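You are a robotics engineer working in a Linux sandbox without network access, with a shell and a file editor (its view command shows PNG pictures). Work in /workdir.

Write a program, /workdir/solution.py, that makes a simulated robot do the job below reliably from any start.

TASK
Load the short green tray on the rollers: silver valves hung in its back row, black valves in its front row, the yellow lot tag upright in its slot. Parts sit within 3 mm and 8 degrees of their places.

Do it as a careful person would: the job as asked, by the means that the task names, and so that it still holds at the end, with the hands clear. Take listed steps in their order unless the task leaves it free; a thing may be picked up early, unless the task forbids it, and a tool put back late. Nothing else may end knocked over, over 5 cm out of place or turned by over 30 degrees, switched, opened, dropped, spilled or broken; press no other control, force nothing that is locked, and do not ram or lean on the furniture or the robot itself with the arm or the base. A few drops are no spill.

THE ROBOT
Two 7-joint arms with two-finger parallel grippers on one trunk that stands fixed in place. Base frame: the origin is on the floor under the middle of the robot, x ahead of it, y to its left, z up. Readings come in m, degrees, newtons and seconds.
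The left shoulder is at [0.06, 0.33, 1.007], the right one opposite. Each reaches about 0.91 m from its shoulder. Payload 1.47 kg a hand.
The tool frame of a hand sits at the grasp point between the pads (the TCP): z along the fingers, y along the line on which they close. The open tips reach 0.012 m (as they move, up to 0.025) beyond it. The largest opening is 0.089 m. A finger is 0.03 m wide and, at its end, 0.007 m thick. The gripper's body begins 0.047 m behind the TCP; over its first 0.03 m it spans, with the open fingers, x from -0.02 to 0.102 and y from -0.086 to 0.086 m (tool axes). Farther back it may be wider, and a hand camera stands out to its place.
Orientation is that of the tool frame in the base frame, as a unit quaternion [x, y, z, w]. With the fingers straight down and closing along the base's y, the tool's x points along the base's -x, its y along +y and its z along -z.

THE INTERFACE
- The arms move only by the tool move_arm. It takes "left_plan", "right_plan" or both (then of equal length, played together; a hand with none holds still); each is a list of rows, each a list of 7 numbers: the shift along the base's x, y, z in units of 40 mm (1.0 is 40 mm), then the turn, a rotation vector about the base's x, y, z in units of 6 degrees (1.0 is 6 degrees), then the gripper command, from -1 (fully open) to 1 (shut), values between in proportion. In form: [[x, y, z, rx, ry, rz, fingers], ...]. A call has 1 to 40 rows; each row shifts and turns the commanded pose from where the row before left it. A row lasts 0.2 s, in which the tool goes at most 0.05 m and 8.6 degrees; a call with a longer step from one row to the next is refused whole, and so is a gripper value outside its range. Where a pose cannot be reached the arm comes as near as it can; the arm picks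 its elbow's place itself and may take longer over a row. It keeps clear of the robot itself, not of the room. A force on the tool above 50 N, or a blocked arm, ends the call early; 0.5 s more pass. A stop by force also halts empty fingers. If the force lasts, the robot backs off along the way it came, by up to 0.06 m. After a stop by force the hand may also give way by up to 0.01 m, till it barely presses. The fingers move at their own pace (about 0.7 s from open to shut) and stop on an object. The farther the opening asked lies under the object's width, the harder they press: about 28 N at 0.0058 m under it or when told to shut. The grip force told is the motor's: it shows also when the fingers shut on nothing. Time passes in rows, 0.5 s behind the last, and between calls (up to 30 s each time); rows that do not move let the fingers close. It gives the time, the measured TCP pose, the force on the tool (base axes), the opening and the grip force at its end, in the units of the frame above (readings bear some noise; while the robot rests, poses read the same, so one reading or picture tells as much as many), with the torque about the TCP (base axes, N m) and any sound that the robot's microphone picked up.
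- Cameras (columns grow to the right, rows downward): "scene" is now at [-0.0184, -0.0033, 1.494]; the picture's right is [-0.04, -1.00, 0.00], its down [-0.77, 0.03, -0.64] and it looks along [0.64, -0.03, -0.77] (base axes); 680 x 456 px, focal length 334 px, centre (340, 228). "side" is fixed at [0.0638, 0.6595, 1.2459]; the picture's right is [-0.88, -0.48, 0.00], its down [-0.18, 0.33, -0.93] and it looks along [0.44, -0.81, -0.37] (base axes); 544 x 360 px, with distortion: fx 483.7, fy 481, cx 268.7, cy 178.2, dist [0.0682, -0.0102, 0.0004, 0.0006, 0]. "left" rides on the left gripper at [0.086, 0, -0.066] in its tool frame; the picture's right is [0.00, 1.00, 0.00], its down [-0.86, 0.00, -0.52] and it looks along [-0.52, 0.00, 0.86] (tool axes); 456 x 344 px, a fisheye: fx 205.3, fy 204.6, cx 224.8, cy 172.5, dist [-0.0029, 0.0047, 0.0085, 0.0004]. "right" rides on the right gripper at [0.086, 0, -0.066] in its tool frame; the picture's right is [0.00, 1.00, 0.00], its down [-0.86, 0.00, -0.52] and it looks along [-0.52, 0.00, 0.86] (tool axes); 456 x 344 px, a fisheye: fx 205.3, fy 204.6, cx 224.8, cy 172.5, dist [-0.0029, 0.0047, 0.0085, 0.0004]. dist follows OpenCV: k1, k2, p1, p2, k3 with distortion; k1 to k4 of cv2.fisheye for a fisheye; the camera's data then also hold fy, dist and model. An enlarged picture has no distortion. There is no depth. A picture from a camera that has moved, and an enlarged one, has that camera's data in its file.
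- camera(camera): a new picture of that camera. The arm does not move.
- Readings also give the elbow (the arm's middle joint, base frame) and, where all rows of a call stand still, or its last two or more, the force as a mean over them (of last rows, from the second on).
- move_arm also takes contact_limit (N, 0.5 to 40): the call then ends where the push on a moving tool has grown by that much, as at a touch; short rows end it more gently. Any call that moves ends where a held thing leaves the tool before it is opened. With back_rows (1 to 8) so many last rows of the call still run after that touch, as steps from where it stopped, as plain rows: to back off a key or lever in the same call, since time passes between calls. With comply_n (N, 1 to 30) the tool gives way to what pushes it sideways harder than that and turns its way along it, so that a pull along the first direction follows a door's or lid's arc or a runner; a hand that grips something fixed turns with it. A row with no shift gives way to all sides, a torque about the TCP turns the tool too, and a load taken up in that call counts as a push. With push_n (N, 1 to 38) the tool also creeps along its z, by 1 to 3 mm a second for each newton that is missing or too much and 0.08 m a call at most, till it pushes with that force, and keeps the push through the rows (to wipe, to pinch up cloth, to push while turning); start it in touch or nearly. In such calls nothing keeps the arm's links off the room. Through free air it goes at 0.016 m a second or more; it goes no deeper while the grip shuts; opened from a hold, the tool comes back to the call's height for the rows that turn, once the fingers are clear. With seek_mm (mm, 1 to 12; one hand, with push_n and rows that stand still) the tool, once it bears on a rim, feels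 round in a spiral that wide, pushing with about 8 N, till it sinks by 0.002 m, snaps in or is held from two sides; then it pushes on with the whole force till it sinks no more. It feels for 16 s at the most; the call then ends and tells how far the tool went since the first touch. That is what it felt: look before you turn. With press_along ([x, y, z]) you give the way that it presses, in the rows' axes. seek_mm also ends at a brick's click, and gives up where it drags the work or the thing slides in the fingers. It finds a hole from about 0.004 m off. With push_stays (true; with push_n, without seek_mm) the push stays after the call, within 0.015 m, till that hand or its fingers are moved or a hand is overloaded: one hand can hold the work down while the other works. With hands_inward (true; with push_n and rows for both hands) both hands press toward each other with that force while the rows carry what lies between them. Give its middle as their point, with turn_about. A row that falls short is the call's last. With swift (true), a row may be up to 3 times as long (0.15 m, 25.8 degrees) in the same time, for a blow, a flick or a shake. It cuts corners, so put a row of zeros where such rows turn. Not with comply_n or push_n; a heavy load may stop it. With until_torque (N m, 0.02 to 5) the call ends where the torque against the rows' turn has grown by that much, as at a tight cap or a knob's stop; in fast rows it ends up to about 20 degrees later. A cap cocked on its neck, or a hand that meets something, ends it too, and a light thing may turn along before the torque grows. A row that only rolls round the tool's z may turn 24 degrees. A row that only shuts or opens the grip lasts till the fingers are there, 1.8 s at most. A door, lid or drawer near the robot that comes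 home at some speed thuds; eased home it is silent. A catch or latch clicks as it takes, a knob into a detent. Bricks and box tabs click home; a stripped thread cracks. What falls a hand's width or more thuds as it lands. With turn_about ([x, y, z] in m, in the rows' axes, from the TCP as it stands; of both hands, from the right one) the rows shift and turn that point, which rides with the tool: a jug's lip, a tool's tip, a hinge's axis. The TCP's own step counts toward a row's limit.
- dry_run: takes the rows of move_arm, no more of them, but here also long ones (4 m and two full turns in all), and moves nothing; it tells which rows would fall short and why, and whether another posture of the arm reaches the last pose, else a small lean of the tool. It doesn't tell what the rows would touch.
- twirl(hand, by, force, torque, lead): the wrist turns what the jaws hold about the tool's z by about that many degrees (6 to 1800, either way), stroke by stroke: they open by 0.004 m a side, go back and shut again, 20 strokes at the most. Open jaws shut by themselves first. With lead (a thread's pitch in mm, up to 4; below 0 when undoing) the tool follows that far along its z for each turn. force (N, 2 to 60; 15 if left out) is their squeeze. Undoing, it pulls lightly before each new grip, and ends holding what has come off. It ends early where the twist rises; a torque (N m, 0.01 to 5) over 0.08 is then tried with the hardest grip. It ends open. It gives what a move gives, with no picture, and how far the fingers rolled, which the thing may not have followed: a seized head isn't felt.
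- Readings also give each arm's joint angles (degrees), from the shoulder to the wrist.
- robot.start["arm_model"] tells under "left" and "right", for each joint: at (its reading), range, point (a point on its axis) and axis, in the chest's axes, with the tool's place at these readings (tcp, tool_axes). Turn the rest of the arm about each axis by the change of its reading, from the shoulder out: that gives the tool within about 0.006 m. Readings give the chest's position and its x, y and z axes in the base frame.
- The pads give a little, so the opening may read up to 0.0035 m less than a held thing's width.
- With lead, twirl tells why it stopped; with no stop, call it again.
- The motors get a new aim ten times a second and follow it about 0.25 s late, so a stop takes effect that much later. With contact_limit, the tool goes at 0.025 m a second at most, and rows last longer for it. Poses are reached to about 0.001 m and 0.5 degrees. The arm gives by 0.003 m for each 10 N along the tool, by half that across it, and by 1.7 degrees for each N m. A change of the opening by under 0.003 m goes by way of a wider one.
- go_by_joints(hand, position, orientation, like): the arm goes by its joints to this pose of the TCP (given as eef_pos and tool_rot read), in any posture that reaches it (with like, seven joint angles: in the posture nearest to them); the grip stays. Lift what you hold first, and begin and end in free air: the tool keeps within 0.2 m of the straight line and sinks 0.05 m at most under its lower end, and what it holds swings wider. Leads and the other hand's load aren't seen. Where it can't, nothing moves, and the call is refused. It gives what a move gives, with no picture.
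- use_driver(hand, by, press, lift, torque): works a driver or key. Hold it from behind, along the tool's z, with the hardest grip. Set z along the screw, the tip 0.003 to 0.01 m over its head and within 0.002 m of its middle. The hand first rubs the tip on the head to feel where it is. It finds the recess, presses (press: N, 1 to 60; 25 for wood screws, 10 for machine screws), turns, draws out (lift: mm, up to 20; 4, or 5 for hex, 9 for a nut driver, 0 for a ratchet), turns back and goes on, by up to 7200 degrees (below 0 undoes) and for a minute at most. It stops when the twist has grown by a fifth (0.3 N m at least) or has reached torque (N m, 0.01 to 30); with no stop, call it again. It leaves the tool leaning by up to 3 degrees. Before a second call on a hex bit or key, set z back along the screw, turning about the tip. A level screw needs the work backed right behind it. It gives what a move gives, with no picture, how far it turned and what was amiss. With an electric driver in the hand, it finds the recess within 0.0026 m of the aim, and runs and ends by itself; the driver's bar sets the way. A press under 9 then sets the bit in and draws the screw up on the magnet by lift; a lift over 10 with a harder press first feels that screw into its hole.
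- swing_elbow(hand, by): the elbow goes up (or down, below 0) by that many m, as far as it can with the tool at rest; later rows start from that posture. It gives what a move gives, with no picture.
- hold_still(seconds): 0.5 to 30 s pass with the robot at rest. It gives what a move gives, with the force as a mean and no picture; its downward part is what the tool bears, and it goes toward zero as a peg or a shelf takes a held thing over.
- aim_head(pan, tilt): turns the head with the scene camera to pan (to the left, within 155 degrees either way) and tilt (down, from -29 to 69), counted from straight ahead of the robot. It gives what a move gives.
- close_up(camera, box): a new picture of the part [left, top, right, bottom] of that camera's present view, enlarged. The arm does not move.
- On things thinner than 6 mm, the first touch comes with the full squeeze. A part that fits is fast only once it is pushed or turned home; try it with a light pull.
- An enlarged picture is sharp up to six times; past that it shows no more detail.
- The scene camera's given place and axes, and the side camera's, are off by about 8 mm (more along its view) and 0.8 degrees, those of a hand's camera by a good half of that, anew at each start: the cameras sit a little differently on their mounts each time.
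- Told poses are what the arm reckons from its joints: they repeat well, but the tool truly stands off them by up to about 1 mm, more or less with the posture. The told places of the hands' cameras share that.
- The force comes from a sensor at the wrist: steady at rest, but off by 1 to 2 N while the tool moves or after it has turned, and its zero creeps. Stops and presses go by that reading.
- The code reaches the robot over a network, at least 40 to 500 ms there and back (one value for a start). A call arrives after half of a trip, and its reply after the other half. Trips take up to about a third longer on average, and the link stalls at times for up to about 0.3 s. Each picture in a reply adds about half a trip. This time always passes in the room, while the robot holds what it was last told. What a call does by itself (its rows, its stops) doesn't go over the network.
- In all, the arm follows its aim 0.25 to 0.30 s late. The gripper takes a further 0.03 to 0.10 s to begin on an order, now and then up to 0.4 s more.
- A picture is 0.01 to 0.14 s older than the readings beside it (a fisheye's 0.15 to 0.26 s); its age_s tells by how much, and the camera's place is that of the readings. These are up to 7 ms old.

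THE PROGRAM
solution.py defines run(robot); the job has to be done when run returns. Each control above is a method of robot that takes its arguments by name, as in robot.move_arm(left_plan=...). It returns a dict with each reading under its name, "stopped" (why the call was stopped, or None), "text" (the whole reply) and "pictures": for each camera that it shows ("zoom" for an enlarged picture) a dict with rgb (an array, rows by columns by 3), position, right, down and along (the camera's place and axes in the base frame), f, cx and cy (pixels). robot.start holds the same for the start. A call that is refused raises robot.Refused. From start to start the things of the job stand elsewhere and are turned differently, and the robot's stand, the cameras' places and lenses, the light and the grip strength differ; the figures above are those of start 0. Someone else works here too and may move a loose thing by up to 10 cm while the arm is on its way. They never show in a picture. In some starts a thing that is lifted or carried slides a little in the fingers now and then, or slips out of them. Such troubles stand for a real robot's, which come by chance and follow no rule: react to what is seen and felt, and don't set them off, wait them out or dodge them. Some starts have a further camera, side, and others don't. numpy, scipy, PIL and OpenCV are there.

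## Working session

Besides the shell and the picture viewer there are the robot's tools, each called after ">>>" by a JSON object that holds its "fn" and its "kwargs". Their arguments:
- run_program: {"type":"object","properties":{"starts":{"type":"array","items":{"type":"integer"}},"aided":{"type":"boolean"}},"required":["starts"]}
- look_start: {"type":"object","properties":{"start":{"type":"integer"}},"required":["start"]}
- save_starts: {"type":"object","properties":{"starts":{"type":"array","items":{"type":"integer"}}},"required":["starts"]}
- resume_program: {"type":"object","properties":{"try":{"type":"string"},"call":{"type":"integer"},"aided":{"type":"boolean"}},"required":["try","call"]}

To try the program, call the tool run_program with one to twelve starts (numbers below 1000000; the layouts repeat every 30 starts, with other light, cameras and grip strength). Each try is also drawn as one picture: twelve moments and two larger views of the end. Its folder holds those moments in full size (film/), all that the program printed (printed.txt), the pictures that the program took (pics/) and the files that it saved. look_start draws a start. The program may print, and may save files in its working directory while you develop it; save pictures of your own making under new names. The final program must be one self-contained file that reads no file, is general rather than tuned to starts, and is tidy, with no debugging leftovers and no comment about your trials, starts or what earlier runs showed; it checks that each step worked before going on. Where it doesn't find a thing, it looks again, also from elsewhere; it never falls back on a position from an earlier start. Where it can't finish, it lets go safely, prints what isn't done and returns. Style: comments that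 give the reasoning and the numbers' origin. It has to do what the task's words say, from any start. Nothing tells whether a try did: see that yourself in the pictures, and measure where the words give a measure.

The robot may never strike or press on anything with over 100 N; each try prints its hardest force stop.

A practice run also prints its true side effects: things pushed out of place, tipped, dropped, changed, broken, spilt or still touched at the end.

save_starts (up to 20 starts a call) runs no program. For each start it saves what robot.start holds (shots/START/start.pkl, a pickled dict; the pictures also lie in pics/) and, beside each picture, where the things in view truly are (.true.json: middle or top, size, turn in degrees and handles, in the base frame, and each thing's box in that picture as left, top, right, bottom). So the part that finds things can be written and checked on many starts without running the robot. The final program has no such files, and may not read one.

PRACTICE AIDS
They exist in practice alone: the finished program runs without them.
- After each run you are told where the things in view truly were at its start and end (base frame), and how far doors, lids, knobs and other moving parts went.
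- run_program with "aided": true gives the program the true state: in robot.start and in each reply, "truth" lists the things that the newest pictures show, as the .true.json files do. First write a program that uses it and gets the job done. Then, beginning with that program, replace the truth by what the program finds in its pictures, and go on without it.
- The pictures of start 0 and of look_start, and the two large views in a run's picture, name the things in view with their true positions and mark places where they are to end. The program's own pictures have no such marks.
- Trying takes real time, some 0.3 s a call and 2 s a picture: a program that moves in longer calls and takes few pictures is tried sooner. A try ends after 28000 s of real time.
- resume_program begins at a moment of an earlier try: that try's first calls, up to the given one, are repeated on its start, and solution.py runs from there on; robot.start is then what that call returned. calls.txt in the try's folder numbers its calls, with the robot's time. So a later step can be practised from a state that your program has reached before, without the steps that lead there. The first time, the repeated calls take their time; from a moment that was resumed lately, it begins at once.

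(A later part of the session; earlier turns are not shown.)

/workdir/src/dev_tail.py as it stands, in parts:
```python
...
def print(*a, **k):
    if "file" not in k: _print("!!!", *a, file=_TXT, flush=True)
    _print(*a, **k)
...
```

>>> {"fn": "run_program", "kwargs": {"starts": [1,2,4,5,6,8,9,11,30,31], "aided": true}}

```text
start 1: the program ran to its end; ended at 428 s after 229 calls; force stops 0; side effects: none; picture: runs/008_start1/film.png
truly, at the start (base frame, m): silver inlet valve middle [0.382, 0.227, 0.834], turned -180.0 degrees; black exhaust valve middle [0.382, 0.175, 0.834], turned -180.0 degrees; black exhaust valve middle [0.382, 0.123, 0.834], turned -180.0 degrees; silver inlet valve middle [0.382, 0.071, 0.834], turned -180.0 degrees; silver inlet valve middle [0.447, 0.149, 0.834], turned -180.0 degrees; black exhaust valve middle [0.447, 0.097, 0.834], turned -180.0 degrees; black exhaust valve middle [0.382, -0.349, 0.834], turned -180.0 degrees; silver inlet valve middle [0.382, -0.401, 0.834], turned -180.0 degrees; silver inlet valve middle [0.382, -0.453, 0.834], turned -180.0 degrees; black exhaust valve middle [0.447, -0.375, 0.834], turned -180.0 degrees; black exhaust valve middle [0.447, -0.427, 0.834], turned -180.0 degrees; silver inlet valve middle [0.447, -0.479, 0.834], turned -180.0 degrees; yellow lot tag middle [0.5, -0.425, 0.822], turned -90.0 degrees; short green tray middle [0.437, -0.137, 0.835], turned -90.0 degrees; red reject valve middle [0.447, 0.201, 0.834], turned -180.0 degrees; red reject valve middle [0.382, -0.505, 0.834], turned -180.0 degrees
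truly, at the end (base frame, m): silver inlet valve middle [0.488, -0.099, 0.837], turned 146.0 degrees; black exhaust valve middle [0.373, -0.123, 0.835], turned 153.0 degrees; black exhaust valve middle [0.372, -0.075, 0.835], turned 168.0 degrees; silver inlet valve middle [0.488, -0.005, 0.837], turned 169.0 degrees; silver inlet valve middle [0.488, -0.052, 0.837], turned 150.0 degrees; black exhaust valve middle [0.371, -0.029, 0.835], turned 166.0 degrees; black exhaust valve middle [0.372, -0.263, 0.835], turned -125.0 degrees; silver inlet valve middle [0.488, -0.24, 0.837], turned -127.0 degrees; silver inlet valve middle [0.488, -0.193, 0.837], turned -106.0 degrees; black exhaust valve middle [0.372, -0.216, 0.835], turned -124.0 degrees; black exhaust valve middle [0.372, -0.17, 0.835], turned -120.0 degrees; silver inlet valve middle [0.488, -0.146, 0.837], turned -101.0 degrees; yellow lot tag middle [0.528, -0.135, 0.902], turned -90.0 degrees; red reject valve middle [0.382, -0.507, 0.834], turned -180.0 degrees; red reject valve middle [0.447, 0.199, 0.834], turned -180.0 degrees; valve carrier middle [0.43, -0.427, 0.798], turned -90.0 degrees
truly, parts that move: eighth track roller turns from 0 (shut) to 360 (open) degrees: -0 at the start, -2.6 to 10.7 on the way, 10.7 at the end; ninth track roller turns from 0 (shut) to 360 (open) degrees: -0 at the start, -2.5 to 10.7 on the way, 10.3 at the end; seventh track roller turns from 0 (shut) to 360 (open) degrees: -0 at the start, -2.6 to 10.7 on the way, 10.7 at the end; sixth track roller turns from 0 (shut) to 360 (open) degrees: -0 at the start, -2.6 to 10.7 on the way, 10.7 at the end; fourth track roller turns from 0 (shut) to 360 (open) degrees: -0 at the start, -5.3 to -0 on the way, -5.3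 at the end; third track roller turns from 0 (shut) to 360 (open) degrees: -0 at the start, -5.2 to -0 on the way, -5.2 at the end; eleventh track roller turns from 0 (shut) to 360 (open) degrees: -0 at the start, -7.5 to -0 on the way, -7.5 at the end; twelfth track roller turns from 0 (shut) to 360 (open) degrees: -0 at the start, -3.2 to -0 on the way, -3.2 at the end
The tray is loaded.

start 2: the program ran to its end; ended at 357 s after 230 calls; force stops 0; side effects: none; picture: runs/008_start2/film.png
truly, at the start (base frame, m): silver inlet valve middle [0.282, 0.427, 0.834], turned -180.0 degrees; black exhaust valve middle [0.282, 0.375, 0.834], turned -180.0 degrees; black exhaust valve middle [0.282, 0.323, 0.834], turned -180.0 degrees; silver inlet valve middle [0.282, 0.271, 0.834], turned -180.0 degrees; silver inlet valve middle [0.347, 0.349, 0.834], turned -180.0 degrees; black exhaust valve middle [0.347, 0.297, 0.834], turned -180.0 degrees; black exhaust valve middle [0.282, -0.149, 0.834], turned -180.0 degrees; silver inlet valve middle [0.282, -0.201, 0.834], turned -180.0 degrees; silver inlet valve middle [0.282, -0.253, 0.834], turned -180.0 degrees; black exhaust valve middle [0.347, -0.175, 0.834], turned -180.0 degrees; black exhaust valve middle [0.347, -0.227, 0.834], turned -180.0 degrees; silver inlet valve middle [0.347, -0.279, 0.834], turned -180.0 degrees; yellow lot tag middle [0.4, -0.225, 0.822], turned -90.0 degrees; red reject valve middle [0.282, -0.305, 0.834], turned -180.0 degrees; short green tray middle [0.338, 0.063, 0.835], turned -90.0 degrees; leaflet middle [0.598, 0.057, 0.989], turned -90.0 degrees
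truly, at the end (base frame, m): silver inlet valve middle [0.389, 0.101, 0.837], turned 100.0 degrees; black exhaust valve middle [0.272, 0.077, 0.835], turned 127.0 degrees; black exhaust valve middle [0.271, 0.123, 0.835], turned 128.0 degrees; silver inlet valve middle [0.388, 0.194, 0.837], turned 144.0 degrees; silver inlet valve middle [0.388, 0.147, 0.837], turned 121.0 degrees; black exhaust valve middle [0.272, 0.171, 0.835], turned 140.0 degrees; black exhaust valve middle [0.274, -0.063, 0.835], turned -169.0 degrees; silver inlet valve middle [0.387, -0.04, 0.837], turned -160.0 degrees; silver inlet valve middle [0.388, 0.007, 0.837], turned -144.0 degrees; black exhaust valve middle [0.272, -0.015, 0.835], turned -159.0 degrees; black exhaust valve middle [0.274, 0.031, 0.835], turned -143.0 degrees; silver inlet valve middle [0.389, 0.054, 0.837], turned -144.0 degrees; yellow lot tag middle [0.427, 0.066, 0.902], turned -90.0 degrees; red reject valve middle [0.347, 0.4, 0.834], turned -180.0 degrees; red reject valve middle [0.282, -0.307, 0.834], turned -180.0 degrees; valve carrier middle [0.33, -0.227, 0.798], turned -90.0 degrees
truly, parts that move: eighth track roller turns from 0 (shut) to 360 (open) degrees: -0 at the start, -0.8 to 10.3 on the way, 10.2 at the end; ninth track roller turns from 0 (shut) to 360 (open) degrees: -0 at the start, -0.8 to 8.5 on the way, 7.8 at the end; seventh track roller turns from 0 (shut) to 360 (open) degrees: -0 at the start, -0.8 to 10.2 on the way, 10.2 at the end; sixth track roller turns from 0 (shut) to 360 (open) degrees: -0 at the start, -0.8 to 10.2 on the way, 10.2 at the end; fifth track roller turns from 0 (shut) to 360 (open) degrees: -0 at the start, -7.4 to -0 on the way, -7.4 at the end; fourth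 track roller turns from 0 (shut) to 360 (open) degrees: -0 at the start, -7.5 to -0 on the way, -7.5 at the end; third track roller turns from 0 (shut) to 360 (open) degrees: -0 at the start, -7.5 to -0 on the way, -7.5 at the end; eleventh track roller turns from 0 (shut) to 360 (open) degrees: -0 at the start, -5 to -0 on the way, -5 at the end
The tray is loaded.

start 4: the program ran to its end; ended at 396 s after 230 calls; force stops 0; side effects: none; picture: runs/008_start4/film.png
truly, at the start (base frame, m): silver inlet valve middle [0.482, 0.327, 0.834], turned -180.0 degrees; black exhaust valve middle [0.482, 0.275, 0.834], turned -180.0 degrees; black exhaust valve middle [0.482, 0.223, 0.834], turned -180.0 degrees; silver inlet valve middle [0.482, 0.171, 0.834], turned -180.0 degrees; silver inlet valve middle [0.547, 0.249, 0.834], turned -180.0 degrees; black exhaust valve middle [0.547, 0.197, 0.834], turned -180.0 degrees; black exhaust valve middle [0.482, -0.249, 0.834], turned -180.0 degrees; silver inlet valve middle [0.482, -0.301, 0.834], turned -180.0 degrees; silver inlet valve middle [0.482, -0.353, 0.834], turned -180.0 degrees; black exhaust valve middle [0.547, -0.275, 0.834], turned -180.0 degrees; black exhaust valve middle [0.547, -0.327, 0.834], turned -180.0 degrees; silver inlet valve middle [0.547, -0.379, 0.834], turned -180.0 degrees; yellow lot tag middle [0.6, -0.325, 0.822], turned -90.0 degrees; red reject valve middle [0.482, -0.405, 0.834], turned -180.0 degrees; short green tray middle [0.537, -0.037, 0.835], turned -90.0 degrees; valve carrier middle [0.53, -0.325, 0.798], turned -90.0 degrees
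truly, at the end (base frame, m): silver inlet valve middle [0.589, -0.002, 0.837], turned 126.0 degrees; black exhaust valve middle [0.473, -0.025, 0.835], turned 141.0 degrees; black exhaust valve middle [0.473, 0.023, 0.835], turned 150.0 degrees; silver inlet valve middle [0.587, 0.093, 0.837], turned 142.0 degrees; silver inlet valve middle [0.589, 0.045, 0.837], turned 147.0 degrees; black exhaust valve middle [0.472, 0.068, 0.835], turned 146.0 degrees; black exhaust valve middle [0.472, -0.165, 0.835], turned -155.0 degrees; silver inlet valve middle [0.588, -0.14, 0.837], turned -121.0 degrees; silver inlet valve middle [0.588, -0.094, 0.837], turned -121.0 degrees; black exhaust valve middle [0.473, -0.119, 0.835], turned -140.0 degrees; black exhaust valve middle [0.473, -0.072, 0.835], turned -121.0 degrees; silver inlet valve middle [0.588, -0.047, 0.837], turned -123.0 degrees; yellow lot tag middle [0.628, -0.036, 0.902], turned -90.0 degrees; red reject valve middle [0.482, -0.406, 0.834], turned 180.0 degrees; red reject valve middle [0.547, 0.3, 0.834], turned -180.0 degrees; valve carrier middle [0.53, -0.326, 0.798], turned -90.0 degrees
truly, parts that move: eighth track roller turns from 0 (shut) to 360 (open) degrees: -0 at the start, -0.7 to 3.2 on the way, 2.6 at the end; ninth track roller turns from 0 (shut) to 360 (open) degrees: -0 at the start, -0.6 to 3.2 on the way, 1.9 at the end; seventh track roller turns from 0 (shut) to 360 (open) degrees: -0 at the start, -0.7 to 3.2 on the way, 2.6 at the end; sixth track roller turns from 0 (shut) to 360 (open) degrees: -0 at the start, -0.7 to 2.6 on the way, 2.6 at the end; fifth track roller turns from 0 (shut) to 360 (open) degrees: -0 at the start, -2.2 to -0 on the way, -2.2 at the end; fourth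 track roller turns from 0 (shut) to 360 (open) degrees: -0 at the start, -2.4 to -0 on the way, -2.4 at the end; third track roller turns from 0 (shut) to 360 (open) degrees: -0 at the start, -2.4 to -0 on the way, -2.4 at the end; eleventh track roller turns from 0 (shut) to 360 (open) degrees: -0 at the start, -2.7 to -0 on the way, -2.6 at the end
The tray is loaded.

start 5: the program ran to its end; ended at 400 s after 231 calls; force stops 0; side effects: none; picture: runs/008_start5/film.png
truly, at the start (base frame, m): silver inlet valve middle [0.432, 0.377, 0.834], turned -180.0 degrees; black exhaust valve middle [0.432, 0.325, 0.834], turned -180.0 degrees; black exhaust valve middle [0.432, 0.273, 0.834], turned -180.0 degrees; silver inlet valve middle [0.432, 0.221, 0.834], turned -180.0 degrees; silver inlet valve middle [0.497, 0.299, 0.834], turned -180.0 degrees; black exhaust valve middle [0.497, 0.247, 0.834], turned -180.0 degrees; black exhaust valve middle [0.432, -0.199, 0.834], turned -180.0 degrees; silver inlet valve middle [0.432, -0.251, 0.834], turned -180.0 degrees; silver inlet valve middle [0.432, -0.303, 0.834], turned -180.0 degrees; black exhaust valve middle [0.497, -0.225, 0.834], turned -180.0 degrees; black exhaust valve middle [0.497, -0.277, 0.834], turned -180.0 degrees; silver inlet valve middle [0.497, -0.329, 0.834], turned -180.0 degrees; yellow lot tag middle [0.55, -0.275, 0.822], turned -90.0 degrees; short green tray middle [0.488, 0.013, 0.835], turned -90.0 degrees; red reject valve middle [0.497, 0.351, 0.834], turned -180.0 degrees; valve carrier middle [0.48, 0.301, 0.798], turned -90.0 degrees
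truly, at the end (base frame, m): silver inlet valve middle [0.538, 0.049, 0.837], turned 124.0 degrees; black exhaust valve middle [0.422, 0.027, 0.835], turned 124.0 degrees; black exhaust valve middle [0.423, 0.074, 0.835], turned 146.0 degrees; silver inlet valve middle [0.537, 0.145, 0.837], turned 146.0 degrees; silver inlet valve middle [0.539, 0.097, 0.837], turned 132.0 degrees; black exhaust valve middle [0.421, 0.121, 0.835], turned 145.0 degrees; black exhaust valve middle [0.422, -0.112, 0.835], turned -143.0 degrees; silver inlet valve middle [0.538, -0.088, 0.837], turned -148.0 degrees; silver inlet valve middle [0.538, -0.042, 0.837], turned -131.0 degrees; black exhaust valve middle [0.422, -0.065, 0.835], turned -145.0 degrees; black exhaust valve middle [0.423, -0.02, 0.835], turned -142.0 degrees; silver inlet valve middle [0.539, 0.005, 0.837], turned -124.0 degrees; yellow lot tag middle [0.578, 0.016, 0.902], turned -90.0 degrees; red reject valve middle [0.432, -0.356, 0.834], turned -180.0 degrees; red reject valve middle [0.497, 0.351, 0.834], turned -180.0 degrees; valve carrier middle [0.48, 0.301, 0.798], turned -90.0 degrees
truly, parts that move: eighth track roller turns from 0 (shut) to 360 (open) degrees: -0 at the start, -5.4 to 10.2 on the way, 9.6 at the end; ninth track roller turns from 0 (shut) to 360 (open) degrees: -0 at the start, -5.1 to 3.1 on the way, 2.5 at the end; seventh track roller turns from 0 (shut) to 360 (open) degrees: -0 at the start, -5.4 to 9.6 on the way, 9.6 at the end; sixth track roller turns from 0 (shut) to 360 (open) degrees: -0 at the start, -5.4 to 9.6 on the way, 9.6 at the end; fifth track roller turns from 0 (shut) to 360 (open) degrees: -0 at the start, -5.6 to -0 on the way, -5.5 at the end; fourth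 track roller turns from 0 (shut) to 360 (open) degrees: -0 at the start, -5.6 to -0 on the way, -5.5 at the end; third track roller turns from 0 (shut) to 360 (open) degrees: -0 at the start, -5.5 to -0 on the way, -5.5 at the end; eleventh track roller turns from 0 (shut) to 360 (open) degrees: -0 at the start, -0.1 to 0.4 on the way, -0.1 at the end
The tray is loaded.

start 6: the program ran to its end; ended at 376 s after 229 calls; force stops 0; side effects: none; picture: runs/008_start6/film.png
truly, at the start (base frame, m): silver inlet valve middle [0.382, 0.227, 0.834], turned -180.0 degrees; black exhaust valve middle [0.382, 0.175, 0.834], turned -180.0 degrees; black exhaust valve middle [0.382, 0.123, 0.834], turned -180.0 degrees; silver inlet valve middle [0.382, 0.071, 0.834], turned -180.0 degrees; silver inlet valve middle [0.447, 0.149, 0.834], turned -180.0 degrees; black exhaust valve middle [0.447, 0.097, 0.834], turned -180.0 degrees; black exhaust valve middle [0.382, -0.349, 0.834], turned -180.0 degrees; silver inlet valve middle [0.382, -0.401, 0.834], turned -180.0 degrees; silver inlet valve middle [0.382, -0.453, 0.834], turned -180.0 degrees; black exhaust valve middle [0.447, -0.375, 0.834], turned -180.0 degrees; black exhaust valve middle [0.447, -0.427, 0.834], turned -180.0 degrees; silver inlet valve middle [0.447, -0.479, 0.834], turned -180.0 degrees; yellow lot tag middle [0.5, -0.425, 0.822], turned -90.0 degrees; red reject valve middle [0.447, 0.201, 0.834], turned -180.0 degrees; short green tray middle [0.437, -0.137, 0.835], turned -90.0 degrees; leaflet middle [0.702, -0.137, 0.989], turned -90.0 degrees
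truly, at the end (base frame, m): silver inlet valve middle [0.488, -0.105, 0.837], turned 145.0 degrees; black exhaust valve middle [0.372, -0.128, 0.835], turned 150.0 degrees; black exhaust valve middle [0.372, -0.082, 0.835], turned 171.0 degrees; silver inlet valve middle [0.488, -0.01, 0.837], turned 168.0 degrees; silver inlet valve middle [0.486, -0.056, 0.837], turned 150.0 degrees; black exhaust valve middle [0.371, -0.033, 0.835], turned 167.0 degrees; black exhaust valve middle [0.37, -0.267, 0.835], turned -127.0 degrees; silver inlet valve middle [0.486, -0.244, 0.837], turned -128.0 degrees; silver inlet valve middle [0.487, -0.198, 0.837], turned -107.0 degrees; black exhaust valve middle [0.372, -0.22, 0.835], turned -124.0 degrees; black exhaust valve middle [0.373, -0.174, 0.835], turned -120.0 degrees; silver inlet valve middle [0.488, -0.15, 0.837], turned -104.0 degrees; yellow lot tag middle [0.528, -0.138, 0.902], turned -90.0 degrees; red reject valve middle [0.382, -0.508, 0.834], turned -180.0 degrees; red reject valve middle [0.447, 0.199, 0.834], turned -180.0 degrees; valve carrier middle [0.43, -0.428, 0.798], turned -90.0 degrees
truly, parts that move: eighth track roller turns from 0 (shut) to 360 (open) degrees: -0 at the start, -5.1 to -0 on the way, -4.9 at the end; ninth track roller turns from 0 (shut) to 360 (open) degrees: -0 at the start, -4.1 to -0 on the way, -3.8 at the end; tenth track roller turns from 0 (shut) to 360 (open) degrees: -0 at the start, -6.1 to -0 on the way, -6.1 at the end; seventh track roller turns from 0 (shut) to 360 (open) degrees: -0 at the start, -5.1 to -0 on the way, -4.9 at the end; sixth track roller turns from 0 (shut) to 360 (open) degrees: -0 at the start, -4.9 to -0 on the way, -4.9 at the end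; fifth track roller turns from 0 (shut) to 360 (open) degrees: -0 at the start, -10.7 to -0 on the way, -10.7 at the end; fourth track roller turns from 0 (shut) to 360 (open) degrees: -0 at the start, -10.7 to -0 on the way, -10.6 at the end; third track roller turns from 0 (shut) to 360 (open) degrees: -0 at the start, -10.7 to -0 on the way, -10.7 at the end
The tray is loaded.

start 8: the program ran to its end; ended at 385 s after 230 calls; force stops 0; side effects: none; picture: runs/008_start8/film.png
truly, at the start (base frame, m): silver inlet valve middle [0.332, 0.427, 0.834], turned -180.0 degrees; black exhaust valve middle [0.332, 0.375, 0.834], turned -180.0 degrees; black exhaust valve middle [0.332, 0.323, 0.834], turned -180.0 degrees; silver inlet valve middle [0.332, 0.271, 0.834], turned -180.0 degrees; silver inlet valve middle [0.397, 0.349, 0.834], turned -180.0 degrees; black exhaust valve middle [0.397, 0.297, 0.834], turned -180.0 degrees; black exhaust valve middle [0.332, -0.149, 0.834], turned -180.0 degrees; silver inlet valve middle [0.332, -0.201, 0.834], turned -180.0 degrees; silver inlet valve middle [0.332, -0.253, 0.834], turned -180.0 degrees; black exhaust valve middle [0.397, -0.175, 0.834], turned -180.0 degrees; black exhaust valve middle [0.397, -0.227, 0.834], turned -180.0 degrees; silver inlet valve middle [0.397, -0.279, 0.834], turned -180.0 degrees; yellow lot tag middle [0.45, -0.225, 0.822], turned -90.0 degrees; red reject valve middle [0.332, -0.305, 0.834], turned -180.0 degrees; short green tray middle [0.388, 0.063, 0.835], turned -90.0 degrees; valve carrier middle [0.38, -0.225, 0.798], turned -90.0 degrees
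truly, at the end (base frame, m): silver inlet valve middle [0.436, 0.098, 0.837], turned 109.0 degrees; black exhaust valve middle [0.32, 0.074, 0.835], turned 127.0 degrees; black exhaust valve middle [0.321, 0.122, 0.835], turned 129.0 degrees; silver inlet valve middle [0.437, 0.192, 0.837], turned 144.0 degrees; silver inlet valve middle [0.437, 0.145, 0.837], turned 122.0 degrees; black exhaust valve middle [0.32, 0.169, 0.835], turned 136.0 degrees; black exhaust valve middle [0.321, -0.066, 0.835], turned -173.0 degrees; silver inlet valve middle [0.437, -0.042, 0.837], turned -152.0 degrees; silver inlet valve middle [0.438, 0.004, 0.837], turned -146.0 degrees; black exhaust valve middle [0.322, -0.02, 0.835], turned -151.0 degrees; black exhaust valve middle [0.321, 0.027, 0.835], turned -147.0 degrees; silver inlet valve middle [0.437, 0.051, 0.837], turned -141.0 degrees; yellow lot tag middle [0.478, 0.063, 0.902], turned -90.0 degrees; red reject valve middle [0.331, -0.308, 0.834], turned 180.0 degrees; red reject valve middle [0.397, 0.4, 0.834], turned -180.0 degrees; valve carrier middle [0.38, -0.228, 0.798], turned -90.0 degrees
truly, parts that move: eighth track roller turns from 0 (shut) to 360 (open) degrees: -0 at the start, -10.7 to 0.2 on the way, 0.2 at the end; ninth track roller turns from 0 (shut) to 360 (open) degrees: -0 at the start, -8.5 to -0 on the way, -8.3 at the end; seventh track roller turns from 0 (shut) to 360 (open) degrees: -0 at the start, -10.7 to 0.2 on the way, 0.2 at the end; sixth track roller turns from 0 (shut) to 360 (open) degrees: -0 at the start, -5.7 to 0.2 on the way, 0.2 at the end; fifth track roller turns from 0 (shut) to 360 (open) degrees: -0 at the start, -9.2 to -0 on the way, -9.2 at the end; fourth track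 roller turns from 0 (shut) to 360 (open) degrees: -0 at the start, -9.5 to -0 on the way, -9.5 at the end; third track roller turns from 0 (shut) to 360 (open) degrees: -0 at the start, -9.5 to -0 on the way, -9.5 at the end; eleventh track roller turns from 0 (shut) to 360 (open) degrees: -0 at the start, -4.9 to -0 on the way, -4.9 at the end
The tray is loaded.

start 9: the program ran to its end; ended at 436 s after 230 calls; force stops 0; side effects: none; picture: runs/008_start9/film.png
truly, at the start (base frame, m): silver inlet valve middle [0.332, 0.427, 0.834], turned -180.0 degrees; black exhaust valve middle [0.332, 0.375, 0.834], turned -180.0 degrees; black exhaust valve middle [0.332, 0.323, 0.834], turned -180.0 degrees; silver inlet valve middle [0.332, 0.271, 0.834], turned -180.0 degrees; silver inlet valve middle [0.397, 0.349, 0.834], turned -180.0 degrees; black exhaust valve middle [0.397, 0.297, 0.834], turned -180.0 degrees; black exhaust valve middle [0.332, -0.149, 0.834], turned -180.0 degrees; silver inlet valve middle [0.332, -0.201, 0.834], turned -180.0 degrees; silver inlet valve middle [0.332, -0.253, 0.834], turned -180.0 degrees; black exhaust valve middle [0.397, -0.175, 0.834], turned -180.0 degrees; black exhaust valve middle [0.397, -0.227, 0.834], turned -180.0 degrees; silver inlet valve middle [0.397, -0.279, 0.834], turned -180.0 degrees; yellow lot tag middle [0.45, -0.225, 0.822], turned -90.0 degrees; red reject valve middle [0.332, -0.305, 0.834], turned -180.0 degrees; short green tray middle [0.388, 0.063, 0.835], turned -90.0 degrees; valve carrier middle [0.38, -0.225, 0.798], turned -90.0 degrees
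truly, at the end (base frame, m): silver inlet valve middle [0.437, 0.098, 0.837], turned 106.0 degrees; black exhaust valve middle [0.322, 0.075, 0.835], turned 128.0 degrees; black exhaust valve middle [0.321, 0.122, 0.835], turned 128.0 degrees; silver inlet valve middle [0.436, 0.192, 0.837], turned 155.0 degrees; silver inlet valve middle [0.436, 0.145, 0.837], turned 120.0 degrees; black exhaust valve middle [0.32, 0.168, 0.835], turned 137.0 degrees; black exhaust valve middle [0.321, -0.066, 0.835], turned -175.0 degrees; silver inlet valve middle [0.437, -0.043, 0.837], turned -152.0 degrees; silver inlet valve middle [0.436, 0.004, 0.837], turned -146.0 degrees; black exhaust valve middle [0.321, -0.02, 0.835], turned -147.0 degrees; black exhaust valve middle [0.321, 0.028, 0.835], turned -146.0 degrees; silver inlet valve middle [0.436, 0.051, 0.837], turned -143.0 degrees; yellow lot tag middle [0.478, 0.063, 0.902], turned -90.0 degrees; red reject valve middle [0.332, -0.307, 0.834], turned -180.0 degrees; red reject valve middle [0.397, 0.4, 0.834], turned -180.0 degrees; valve carrier middle [0.38, 0.35, 0.798], turned -90.0 degrees
truly, parts that move: eighth track roller turns from 0 (shut) to 360 (open) degrees: -0 at the start, -4.7 to -0 on the way, -1 at the end; ninth track roller turns from 0 (shut) to 360 (open) degrees: -0 at the start, -4.7 to -0 on the way, -4.3 at the end; seventh track roller turns from 0 (shut) to 360 (open) degrees: -0 at the start, -4.7 to -0 on the way, -1 at the end; sixth track roller turns from 0 (shut) to 360 (open) degrees: -0 at the start, -4.7 to -0 on the way, -1 at the end; fifth track roller turns from 0 (shut) to 360 (open) degrees: -0 at the start, -5.3 to -0 on the way, -5.3 at the end; fourth track roller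 turns from 0 (shut) to 360 (open) degrees: -0 at the start, -8 to -0 on the way, -8 at the end; third track roller turns from 0 (shut) to 360 (open) degrees: -0 at the start, -8 to -0 on the way, -8 at the end; eleventh track roller turns from 0 (shut) to 360 (open) degrees: -0 at the start, -2.1 to -0 on the way, -2.1 at the end
The tray is loaded.

start 11: the program ran to its end; ended at 365 s after 237 calls; force stops 0; side effects: none; picture: runs/008_start11/film.png
truly, at the start (base frame, m): silver inlet valve middle [0.332, 0.227, 0.834], turned -180.0 degrees; black exhaust valve middle [0.332, 0.175, 0.834], turned -180.0 degrees; black exhaust valve middle [0.332, 0.123, 0.834], turned -180.0 degrees; silver inlet valve middle [0.332, 0.071, 0.834], turned -180.0 degrees; silver inlet valve middle [0.397, 0.149, 0.834], turned -180.0 degrees; black exhaust valve middle [0.397, 0.097, 0.834], turned -180.0 degrees; black exhaust valve middle [0.332, -0.349, 0.834], turned -180.0 degrees; silver inlet valve middle [0.332, -0.401, 0.834], turned -180.0 degrees; silver inlet valve middle [0.332, -0.453, 0.834], turned -180.0 degrees; black exhaust valve middle [0.397, -0.375, 0.834], turned -180.0 degrees; black exhaust valve middle [0.397, -0.427, 0.834], turned -180.0 degrees; silver inlet valve middle [0.397, -0.479, 0.834], turned -180.0 degrees; yellow lot tag middle [0.45, -0.425, 0.822], turned -90.0 degrees; red reject valve middle [0.332, -0.505, 0.834], turned -180.0 degrees; short green tray middle [0.388, -0.137, 0.835], turned -90.0 degrees; leaflet middle [0.649, -0.151, 0.989], turned -90.0 degrees
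truly, at the end (base frame, m): silver inlet valve middle [0.437, -0.101, 0.837], turned 149.0 degrees; black exhaust valve middle [0.321, -0.123, 0.835], turned 162.0 degrees; black exhaust valve middle [0.321, -0.076, 0.835], turned 170.0 degrees; silver inlet valve middle [0.438, -0.007, 0.837], turned 163.0 degrees; silver inlet valve middle [0.436, -0.054, 0.837], turned 160.0 degrees; black exhaust valve middle [0.32, -0.03, 0.835], turned 172.0 degrees; black exhaust valve middle [0.32, -0.265, 0.835], turned -123.0 degrees; silver inlet valve middle [0.438, -0.241, 0.837], turned -124.0 degrees; silver inlet valve middle [0.439, -0.194, 0.837], turned -99.0 degrees; black exhaust valve middle [0.32, -0.218, 0.835], turned -123.0 degrees; black exhaust valve middle [0.321, -0.17, 0.835], turned -115.0 degrees; silver inlet valve middle [0.438, -0.147, 0.837], turned -99.0 degrees; yellow lot tag middle [0.478, -0.137, 0.902], turned -90.0 degrees; red reject valve middle [0.332, -0.507, 0.834], turned -180.0 degrees; red reject valve middle [0.397, 0.2, 0.834], turned -180.0 degrees; valve carrier middle [0.38, -0.427, 0.798], turned -90.0 degrees
truly, parts that move: eighth track roller turns from 0 (shut) to 360 (open) degrees: -0 at the start, -0.4 to 10.6 on the way, 3.4 at the end; ninth track roller turns from 0 (shut) to 360 (open) degrees: -0 at the start, -0.4 to 10.6 on the way, 10.5 at the end; tenth track roller turns from 0 (shut) to 360 (open) degrees: -0 at the start, -3.3 to -0 on the way, -3.3 at the end; seventh track roller turns from 0 (shut) to 360 (open) degrees: -0 at the start, -0 to 10.6 on the way, 3.4 at the end; sixth track roller turns from 0 (shut) to 360 (open) degrees: -0 at the start, -0 to 10.1 on the way, 3.4 at the end; fifth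 track roller turns from 0 (shut) to 360 (open) degrees: -0 at the start, -1.4 to -0 on the way, -1.4 at the end; fourth track roller turns from 0 (shut) to 360 (open) degrees: -0 at the start, -5.6 to -0 on the way, -5.6 at the end; third track roller turns from 0 (shut) to 360 (open) degrees: -0 at the start, -5.6 to -0 on the way, -5.6 at the end
The tray is loaded.

start 30: the program ran to its end; ended at 401 s after 238 calls; force stops 0; side effects: none; picture: runs/008_start30/film.png
truly, at the start (base frame, m): silver inlet valve middle [0.482, 0.277, 0.834], turned -180.0 degrees; black exhaust valve middle [0.482, 0.225, 0.834], turned -180.0 degrees; black exhaust valve middle [0.482, 0.173, 0.834], turned -180.0 degrees; silver inlet valve middle [0.482, 0.121, 0.834], turned -180.0 degrees; silver inlet valve middle [0.547, 0.199, 0.834], turned -180.0 degrees; black exhaust valve middle [0.547, 0.147, 0.834], turned -180.0 degrees; black exhaust valve middle [0.482, -0.299, 0.834], turned -180.0 degrees; silver inlet valve middle [0.482, -0.351, 0.834], turned -180.0 degrees; silver inlet valve middle [0.482, -0.403, 0.834], turned -180.0 degrees; black exhaust valve middle [0.547, -0.325, 0.834], turned -180.0 degrees; black exhaust valve middle [0.547, -0.377, 0.834], turned -180.0 degrees; silver inlet valve middle [0.547, -0.429, 0.834], turned -180.0 degrees; yellow lot tag middle [0.6, -0.375, 0.822], turned -90.0 degrees; short green tray middle [0.537, -0.087, 0.835], turned -90.0 degrees; red reject valve middle [0.547, 0.251, 0.834], turned -180.0 degrees; valve carrier middle [0.53, 0.201, 0.798], turned -90.0 degrees
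truly, at the end (base frame, m): silver inlet valve middle [0.588, -0.052, 0.837], turned 141.0 degrees; black exhaust valve middle [0.472, -0.077, 0.835], turned 148.0 degrees; black exhaust valve middle [0.473, -0.029, 0.835], turned 141.0 degrees; silver inlet valve middle [0.587, 0.041, 0.837], turned 153.0 degrees; silver inlet valve middle [0.588, -0.006, 0.837], turned 146.0 degrees; black exhaust valve middle [0.471, 0.018, 0.835], turned 141.0 degrees; black exhaust valve middle [0.472, -0.217, 0.835], turned -137.0 degrees; silver inlet valve middle [0.587, -0.193, 0.837], turned -125.0 degrees; silver inlet valve middle [0.587, -0.146, 0.837], turned -129.0 degrees; black exhaust valve middle [0.472, -0.17, 0.835], turned -122.0 degrees; black exhaust valve middle [0.472, -0.123, 0.835], turned -124.0 degrees; silver inlet valve middle [0.587, -0.099, 0.837], turned -128.0 degrees; yellow lot tag middle [0.628, -0.088, 0.902], turned -90.0 degrees; red reject valve middle [0.482, -0.456, 0.834], turned -180.0 degrees; red reject valve middle [0.547, 0.25, 0.834], turned -180.0 degrees; valve carrier middle [0.53, 0.199, 0.798], turned -90.0 degrees
truly, parts that move: eighth track roller turns from 0 (shut) to 360 (open) degrees: -0 at the start, -4.4 to 3.6 on the way, -1.6 at the end; ninth track roller turns from 0 (shut) to 360 (open) degrees: -0 at the start, -4.4 to -0 on the way, -3.1 at the end; tenth track roller turns from 0 (shut) to 360 (open) degrees: -0 at the start, -3.7 to -0 on the way, -3.7 at the end; seventh track roller turns from 0 (shut) to 360 (open) degrees: -0 at the start, -4.4 to 3.6 on the way, -1.5 at the end; sixth track roller turns from 0 (shut) to 360 (open) degrees: -0 at the start, -4.4 to -0 on the way, -1.7 at the end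; fifth track roller turns from 0 (shut) to 360 (open) degrees: -0 at the start, -1.3 to -0 on the way, -1.1 at the end; fourth track roller turns from 0 (shut) to 360 (open) degrees: -0 at the start, -2.2 to -0 on the way, -2.2 at the end; third track roller turns from 0 (shut) to 360 (open) degrees: -0 at the start, -2.2 to -0 on the way, -2.2 at the end
The tray is loaded.

start 31: the program ran to its end; ended at 369 s after 229 calls; force stops 0; side effects: none; picture: runs/008_start31/film.png
truly, at the start (base frame, m): silver inlet valve middle [0.382, 0.227, 0.834], turned -180.0 degrees; black exhaust valve middle [0.382, 0.175, 0.834], turned -180.0 degrees; black exhaust valve middle [0.382, 0.123, 0.834], turned -180.0 degrees; silver inlet valve middle [0.382, 0.071, 0.834], turned -180.0 degrees; silver inlet valve middle [0.447, 0.149, 0.834], turned -180.0 degrees; black exhaust valve middle [0.447, 0.097, 0.834], turned -180.0 degrees; black exhaust valve middle [0.382, -0.349, 0.834], turned -180.0 degrees; silver inlet valve middle [0.382, -0.401, 0.834], turned -180.0 degrees; silver inlet valve middle [0.382, -0.453, 0.834], turned -180.0 degrees; black exhaust valve middle [0.447, -0.375, 0.834], turned -180.0 degrees; black exhaust valve middle [0.447, -0.427, 0.834], turned -180.0 degrees; silver inlet valve middle [0.447, -0.479, 0.834], turned -180.0 degrees; yellow lot tag middle [0.5, -0.425, 0.822], turned -90.0 degrees; short green tray middle [0.438, -0.137, 0.835], turned -90.0 degrees; leaflet middle [0.698, -0.143, 0.989], turned -89.0 degrees; red reject valve middle [0.447, 0.201, 0.834], turned -180.0 degrees
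truly, at the end (base frame, m): silver inlet valve middle [0.488, -0.101, 0.837], turned 146.0 degrees; black exhaust valve middle [0.372, -0.127, 0.835], turned 154.0 degrees; black exhaust valve middle [0.372, -0.079, 0.835], turned 169.0 degrees; silver inlet valve middle [0.488, -0.007, 0.837], turned 169.0 degrees; silver inlet valve middle [0.489, -0.055, 0.837], turned 148.0 degrees; black exhaust valve middle [0.372, -0.032, 0.835], turned 164.0 degrees; black exhaust valve middle [0.372, -0.265, 0.835], turned -125.0 degrees; silver inlet valve middle [0.489, -0.241, 0.837], turned -127.0 degrees; silver inlet valve middle [0.488, -0.194, 0.837], turned -109.0 degrees; black exhaust valve middle [0.372, -0.217, 0.835], turned -124.0 degrees; black exhaust valve middle [0.373, -0.171, 0.835], turned -119.0 degrees; silver inlet valve middle [0.489, -0.147, 0.837], turned -103.0 degrees; yellow lot tag middle [0.528, -0.136, 0.902], turned -90.0 degrees; red reject valve middle [0.382, -0.508, 0.834], turned -180.0 degrees; red reject valve middle [0.447, 0.2, 0.834], turned -180.0 degrees; valve carrier middle [0.43, -0.428, 0.798], turned -90.0 degrees
truly, parts that move: eighth track roller turns from 0 (shut) to 360 (open) degrees: -0 at the start, -10.8 to 3.7 on the way, 1.6 at the end; ninth track roller turns from 0 (shut) to 360 (open) degrees: -0 at the start, -10.8 to 3.7 on the way, 0.9 at the end; seventh track roller turns from 0 (shut) to 360 (open) degrees: -0 at the start, -10.8 to 3.7 on the way, 1.6 at the end; sixth track roller turns from 0 (shut) to 360 (open) degrees: -0 at the start, -10.7 to 1.6 on the way, 1.6 at the end; fourth track roller turns from 0 (shut) to 360 (open) degrees: -0 at the start, -9.5 to -0 on the way, -9.5 at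 the end; third track roller turns from 0 (shut) to 360 (open) degrees: -0 at the start, -9.5 to -0 on the way, -9.5 at the end; eleventh track roller turns from 0 (shut) to 360 (open) degrees: -0 at the start, -4.9 to -0 on the way, -4.9 at the end; twelfth track roller turns from 0 (shut) to 360 (open) degrees: -0 at the start, -2.7 to -0 on the way, -2.7 at the end
The tray is loaded.
```

```bash
cd /workdir && for d in runs/00[78]_*; do echo "$d $(grep held_valve $d/dev.txt | python3 -c "
import sys,re
o=[]
for l in sys.stdin:
    v=[float(x) for x in re.findall(r'-?\d+\.\d+',l)]
    o.append('%.0f/%.0f'%(-v[2],(v[3]**2+v[4]**2)**.5))
print(' '.join(o))") | stops $(grep -c STOP $d/dev.txt)"; done; grep STOP runs/008_*/dev.txt | cut -c1-330
```

```text
runs/007_start0 0/0 -0/0 -1/0 -0/0 -0/0 1/1 1/0 0/0 -0/1 -0/0 2/1 0/1 | stops 1
runs/007_start10 -0/0 -1/1 -1/1 -0/1 2/0 0/0 -1/1 -0/0 -0/0 -0/1 -1/1 -1/1 | stops 2
runs/007_start3 0/0 -0/1 -0/2 0/0 -1/0 -0/0 -0/1 -1/0 -0/0 0/0 -0/0 -1/0 | stops 1
runs/007_start7 -0/0 0/0 0/2 0/0 -1/1 -0/1 -0/0 -0/0 -1/1 -0/1 0/1 -0/1 | stops 1
runs/008_start1 1/1 -0/0 -0/0 -1/1 -0/0 -1/1 -1/0 -0/0 -0/0 -0/1 -0/0 -0/1 | stops 1
runs/008_start11 -1/0 0/0 2/0 -1/0 -2/0 -1/0 -1/0 6/4 -1/0 -1/2 -0/1 -0/1 | stops 3
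runs/008_start2 -0/0 -0/0 1/0 0/0 -0/0 2/2 -1/0 0/0 -1/0 -0/0 -0/1 -1/0 | stops 1
runs/008_start30 -0/0 0/0 -0/0 -0/1 -0/1 -1/1 -1/1 -0/0 -0/0 0/1 -0/1 -0/1 | stops 2
runs/008_start31 -0/0 -1/0 -0/1 0/1 0/1 0/2 -1/1 -0/2 -0/2 -1/0 -1/1 0/0 | stops 1
runs/008_start4 0/0 -0/1 -0/1 -0/0 -0/1 -0/0 -0/0 -0/1 -0/0 -0/0 -0/1 -1/2 | stops 0
runs/008_start5 0/1 -0/0 -0/2 -2/0 -0/1 -1/0 -0/1 -0/1 -1/0 -0/0 -1/0 0/0 | stops 0
runs/008_start6 -0/0 0/0 -1/0 0/0 0/0 -0/2 -0/1 -0/1 -1/1 -0/1 -0/0 0/0 | stops 1
runs/008_start8 -0/1 -0/1 -0/0 -1/0 -0/0 0/0 -2/0 -1/0 -2/1 -0/0 -1/0 -2/0 | stops 1
runs/008_start9 -1/0 0/1 -1/0 1/0 -1/0 -0/0 -0/0 -0/0 -1/0 -1/0 -1/1 -0/1 | stops 0
runs/008_start1/dev.txt:220 load_tag/move_tag/feel_to move r 404.6 [ 0.5277 -0.1338  0.9361] [-90   0   0] F [0.0, 0.0, 0.6] gap 0.004 j [ 16   9   8 111  -1  60 -66] ez 1.2878 ('yel', [-1, 0, 33], 0) STOP stopped in row 6 (right hand): the force on the tool changed by as much as was asked; the commanded pose now lies on the row
runs/008_start11/dev.txt:220 load_tag/move_tag/feel_to move r 337.9 [ 0.4784 -0.132   0.9591] [-90   0   0] F [-0.1, -0.6, 0.1] gap 0.004 j [ 12  -1  13 119   0  62 -65] ez 1.2999 ('yel', [-1, 0, 35], 0) STOP stopped in row 3 (right hand): the force on the tool changed by as much as was asked; the commanded pose now lies on the 
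runs/008_start11/dev.txt:224 load_tag/move_tag/feel_to move r 341.6 [ 0.478  -0.1282  0.9625] [-90   0   0] F [0.4, 0.0, 0.4] gap 0.004 j [ 12  -1  13 118   0  62 -65] ez 1.3009 ('yel', [0, 0, 34], 0) STOP stopped in row 3 (right hand): the force on the tool changed by as much as was asked; the commanded pose now lies on the row
runs/008_start11/dev.txt:228 load_tag/move_tag/feel_to move r 346.3 [ 0.478  -0.1364  0.9373] [-90   0   0] F [-0.9, 0.0, 0.8] gap 0.004 j [ 12   0  13 122   0  58 -65] ez 1.3001 ('yel', [-1, 0, 35], 0) STOP stopped in row 6 (right hand): the force on the tool changed by as much as was asked; the commanded pose now lies on the r
runs/008_start2/dev.txt:221 load_tag/move_tag/feel_to move r 338.7 [0.4267 0.0653 0.9375] [-90   0   0] F [0.6, 0.1, 0.4] gap 0.004 j [  8  20  45 103 -16  63 -32] ez 1.2701 ('yel', [1, 0, 36], 0) STOP stopped in row 6 (right hand): the force on the tool changed by as much as was asked; the commanded pose now lies on the row's l
runs/008_start30/dev.txt:220 load_tag/move_tag/feel_to move r 368.9 [ 0.6288 -0.0869  0.9574] [-90   1   0] F [-0.5, 0.0, -0.6] gap 0.0041 j [ 18  30   6  78  -3  72 -66] ez 1.2339 ('yel', [-1, 0, 35], 1) STOP stopped in row 4 (right hand): the force on the tool changed by as much as was asked; the commanded pose now lies on the
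runs/008_start30/dev.txt:224 load_tag/move_tag/feel_to move r 373.3 [ 0.6292 -0.0816  0.9622] [-90   1   0] F [-0.1, 0.0, 0.6] gap 0.0041 j [ 18  30   7  77  -2  72 -65] ez 1.234 ('yel', [0, 0, 35], 0) STOP stopped in row 4 (right hand): the force on the tool changed by as much as was asked; the commanded pose now lies on the ro
runs/008_start31/dev.txt:220 load_tag/move_tag/feel_to move r 350.6 [ 0.5279 -0.1359  0.9363] [-90   0   0] F [-0.8, 0.2, 0.5] gap 0.004 j [ 15   9   8 112  -2  60 -66] ez 1.2891 ('yel', [0, 0, 34], 0) STOP stopped in row 6 (right hand): the force on the tool changed by as much as was asked; the commanded pose now lies on the ro
runs/008_start6/dev.txt:220 load_tag/move_tag/feel_to move r 355.4 [ 0.5279 -0.1391  0.9361] [-90   0   0] F [-0.6, 0.0, 0.4] gap 0.0041 j [ 15   8   7 112  -1  59 -67] ez 1.289 ('yel', [1, 0, 33], 0) STOP stopped in row 6 (right hand): the force on the tool changed by as much as was asked; the commanded pose now lies on the row
runs/008_start8/dev.txt:221 load_tag/move_tag/feel_to move r 364.2 [0.4779 0.0612 0.9393] [-90   0   0] F [-0.4, -0.1, 0.5] gap 0.004 j [ 16  24  33  94 -14  66 -38] ez 1.256 ('yel', [1, 0, 37], 0) STOP stopped in row 6 (right hand): the force on the tool changed by as much as was asked; the commanded pose now lies on the row's 
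```

```bash
cd /workdir && for s in 11 30; do echo == $s; grep -v '^   >' runs/008_start$s/dev.txt | awk '{print $2}' | sed 's/.*take.*/take/' | sort | uniq -c | awk '{printf "%s:%s ",$2,$1}'; echo; done; grep -n 'fit_tag\|tag_guesses' runs/008_start{11,30}/dev.txt | cut -c1-200
```

```text
== 11
The:1 _job_init/__init__/__init__:2 calibrate_cameras:16 calibrate_cameras/use/park:1 check_seat:24 hand_for/use/park:3 hang_valve:12 hang_valve/carry:24 hang_valve/feel_to:12 hang_valve/release/grip:12 hang_valve/release/rise_to:12 inspect:4 load_tag/move_tag:3 load_tag/move_tag/carry:7 load_tag/move_tag/feel_to:3 load_tag/sight_tag:4 move_tag/check_tag/sight_tag:2 move_tag/release/grip:1 move_tag/release/rise_to:1 park:3 pick_valve:24 pick_valve/carry:12 sight_tray:2 survey:12 survey/use/park:1 take:39 use/park:1 
== 30
The:1 _job_init/__init__/__init__:2 calibrate_cameras:16 calibrate_cameras/use/park:1 check_seat:24 hand_for/use/park:3 hang_valve:12 hang_valve/carry:24 hang_valve/feel_to:12 hang_valve/release/grip:12 hang_valve/release/rise_to:12 inspect:4 load_tag/move_tag:3 load_tag/move_tag/carry:7 load_tag/move_tag/feel_to:3 load_tag/sight_tag:4 move_tag/check_tag/sight_tag:2 move_tag/release/grip:1 move_tag/release/rise_to:2 park:3 pick_valve:24 pick_valve/carry:12 sight_tray:2 survey:12 survey/use/park:1 take:39 use/park:1 
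runs/008_start11/dev.txt:42:   > tag_guesses [([444.2, -422.3, 853.9], 0.0)]
runs/008_start11/dev.txt:43:   > tag_guesses [([448.2, -424.8, 853.9], 0.0)]
runs/008_start11/dev.txt:44:   > tag_guesses [([445.2, -425.8, 853.9], 0.0)]
runs/008_start11/dev.txt:53:   > tag_guesses []
runs/008_start11/dev.txt:54:   > tag_guesses []
runs/008_start11/dev.txt:55:   > tag_guesses []
runs/008_start11/dev.txt:301:   > fit_tag ([451.2, -427.0, 853.9], [7.0, -4.8, 0.0], 0.5)
runs/008_start11/dev.txt:304:   > fit_tag ([451.0, -426.8, 853.9], [-0.2, 0.2, 0.0], 0.5)
runs/008_start11/dev.txt:328:   > fit_tag ([478.4, -136.1, 933.9], [-0.2, -3.3, 0.0], 0.2)
runs/008_start30/dev.txt:42:   > tag_guesses [([594.7, -373.4, 854.7], 0.0)]
runs/008_start30/dev.txt:43:   > tag_guesses [([598.1, -376.9, 854.7], 1.6)]
runs/008_start30/dev.txt:44:   > tag_guesses [([594.2, -376.9, 854.7], 0.0)]
runs/008_start30/dev.txt:53:   > tag_guesses []
runs/008_start30/dev.txt:54:   > tag_guesses []
runs/008_start30/dev.txt:55:   > tag_guesses []
runs/008_start30/dev.txt:301:   > fit_tag ([601.0, -376.4, 854.7], [6.2, -3.0, 0.0], 0.0)
runs/008_start30/dev.txt:304:   > fit_tag ([600.7, -376.1, 854.7], [-0.2, 0.2, 0.0], 0.0)
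runs/008_start30/dev.txt:329:   > fit_tag ([628.7, -88.2, 934.7], [-0.8, -2.8, 0.0], 0.2)
```

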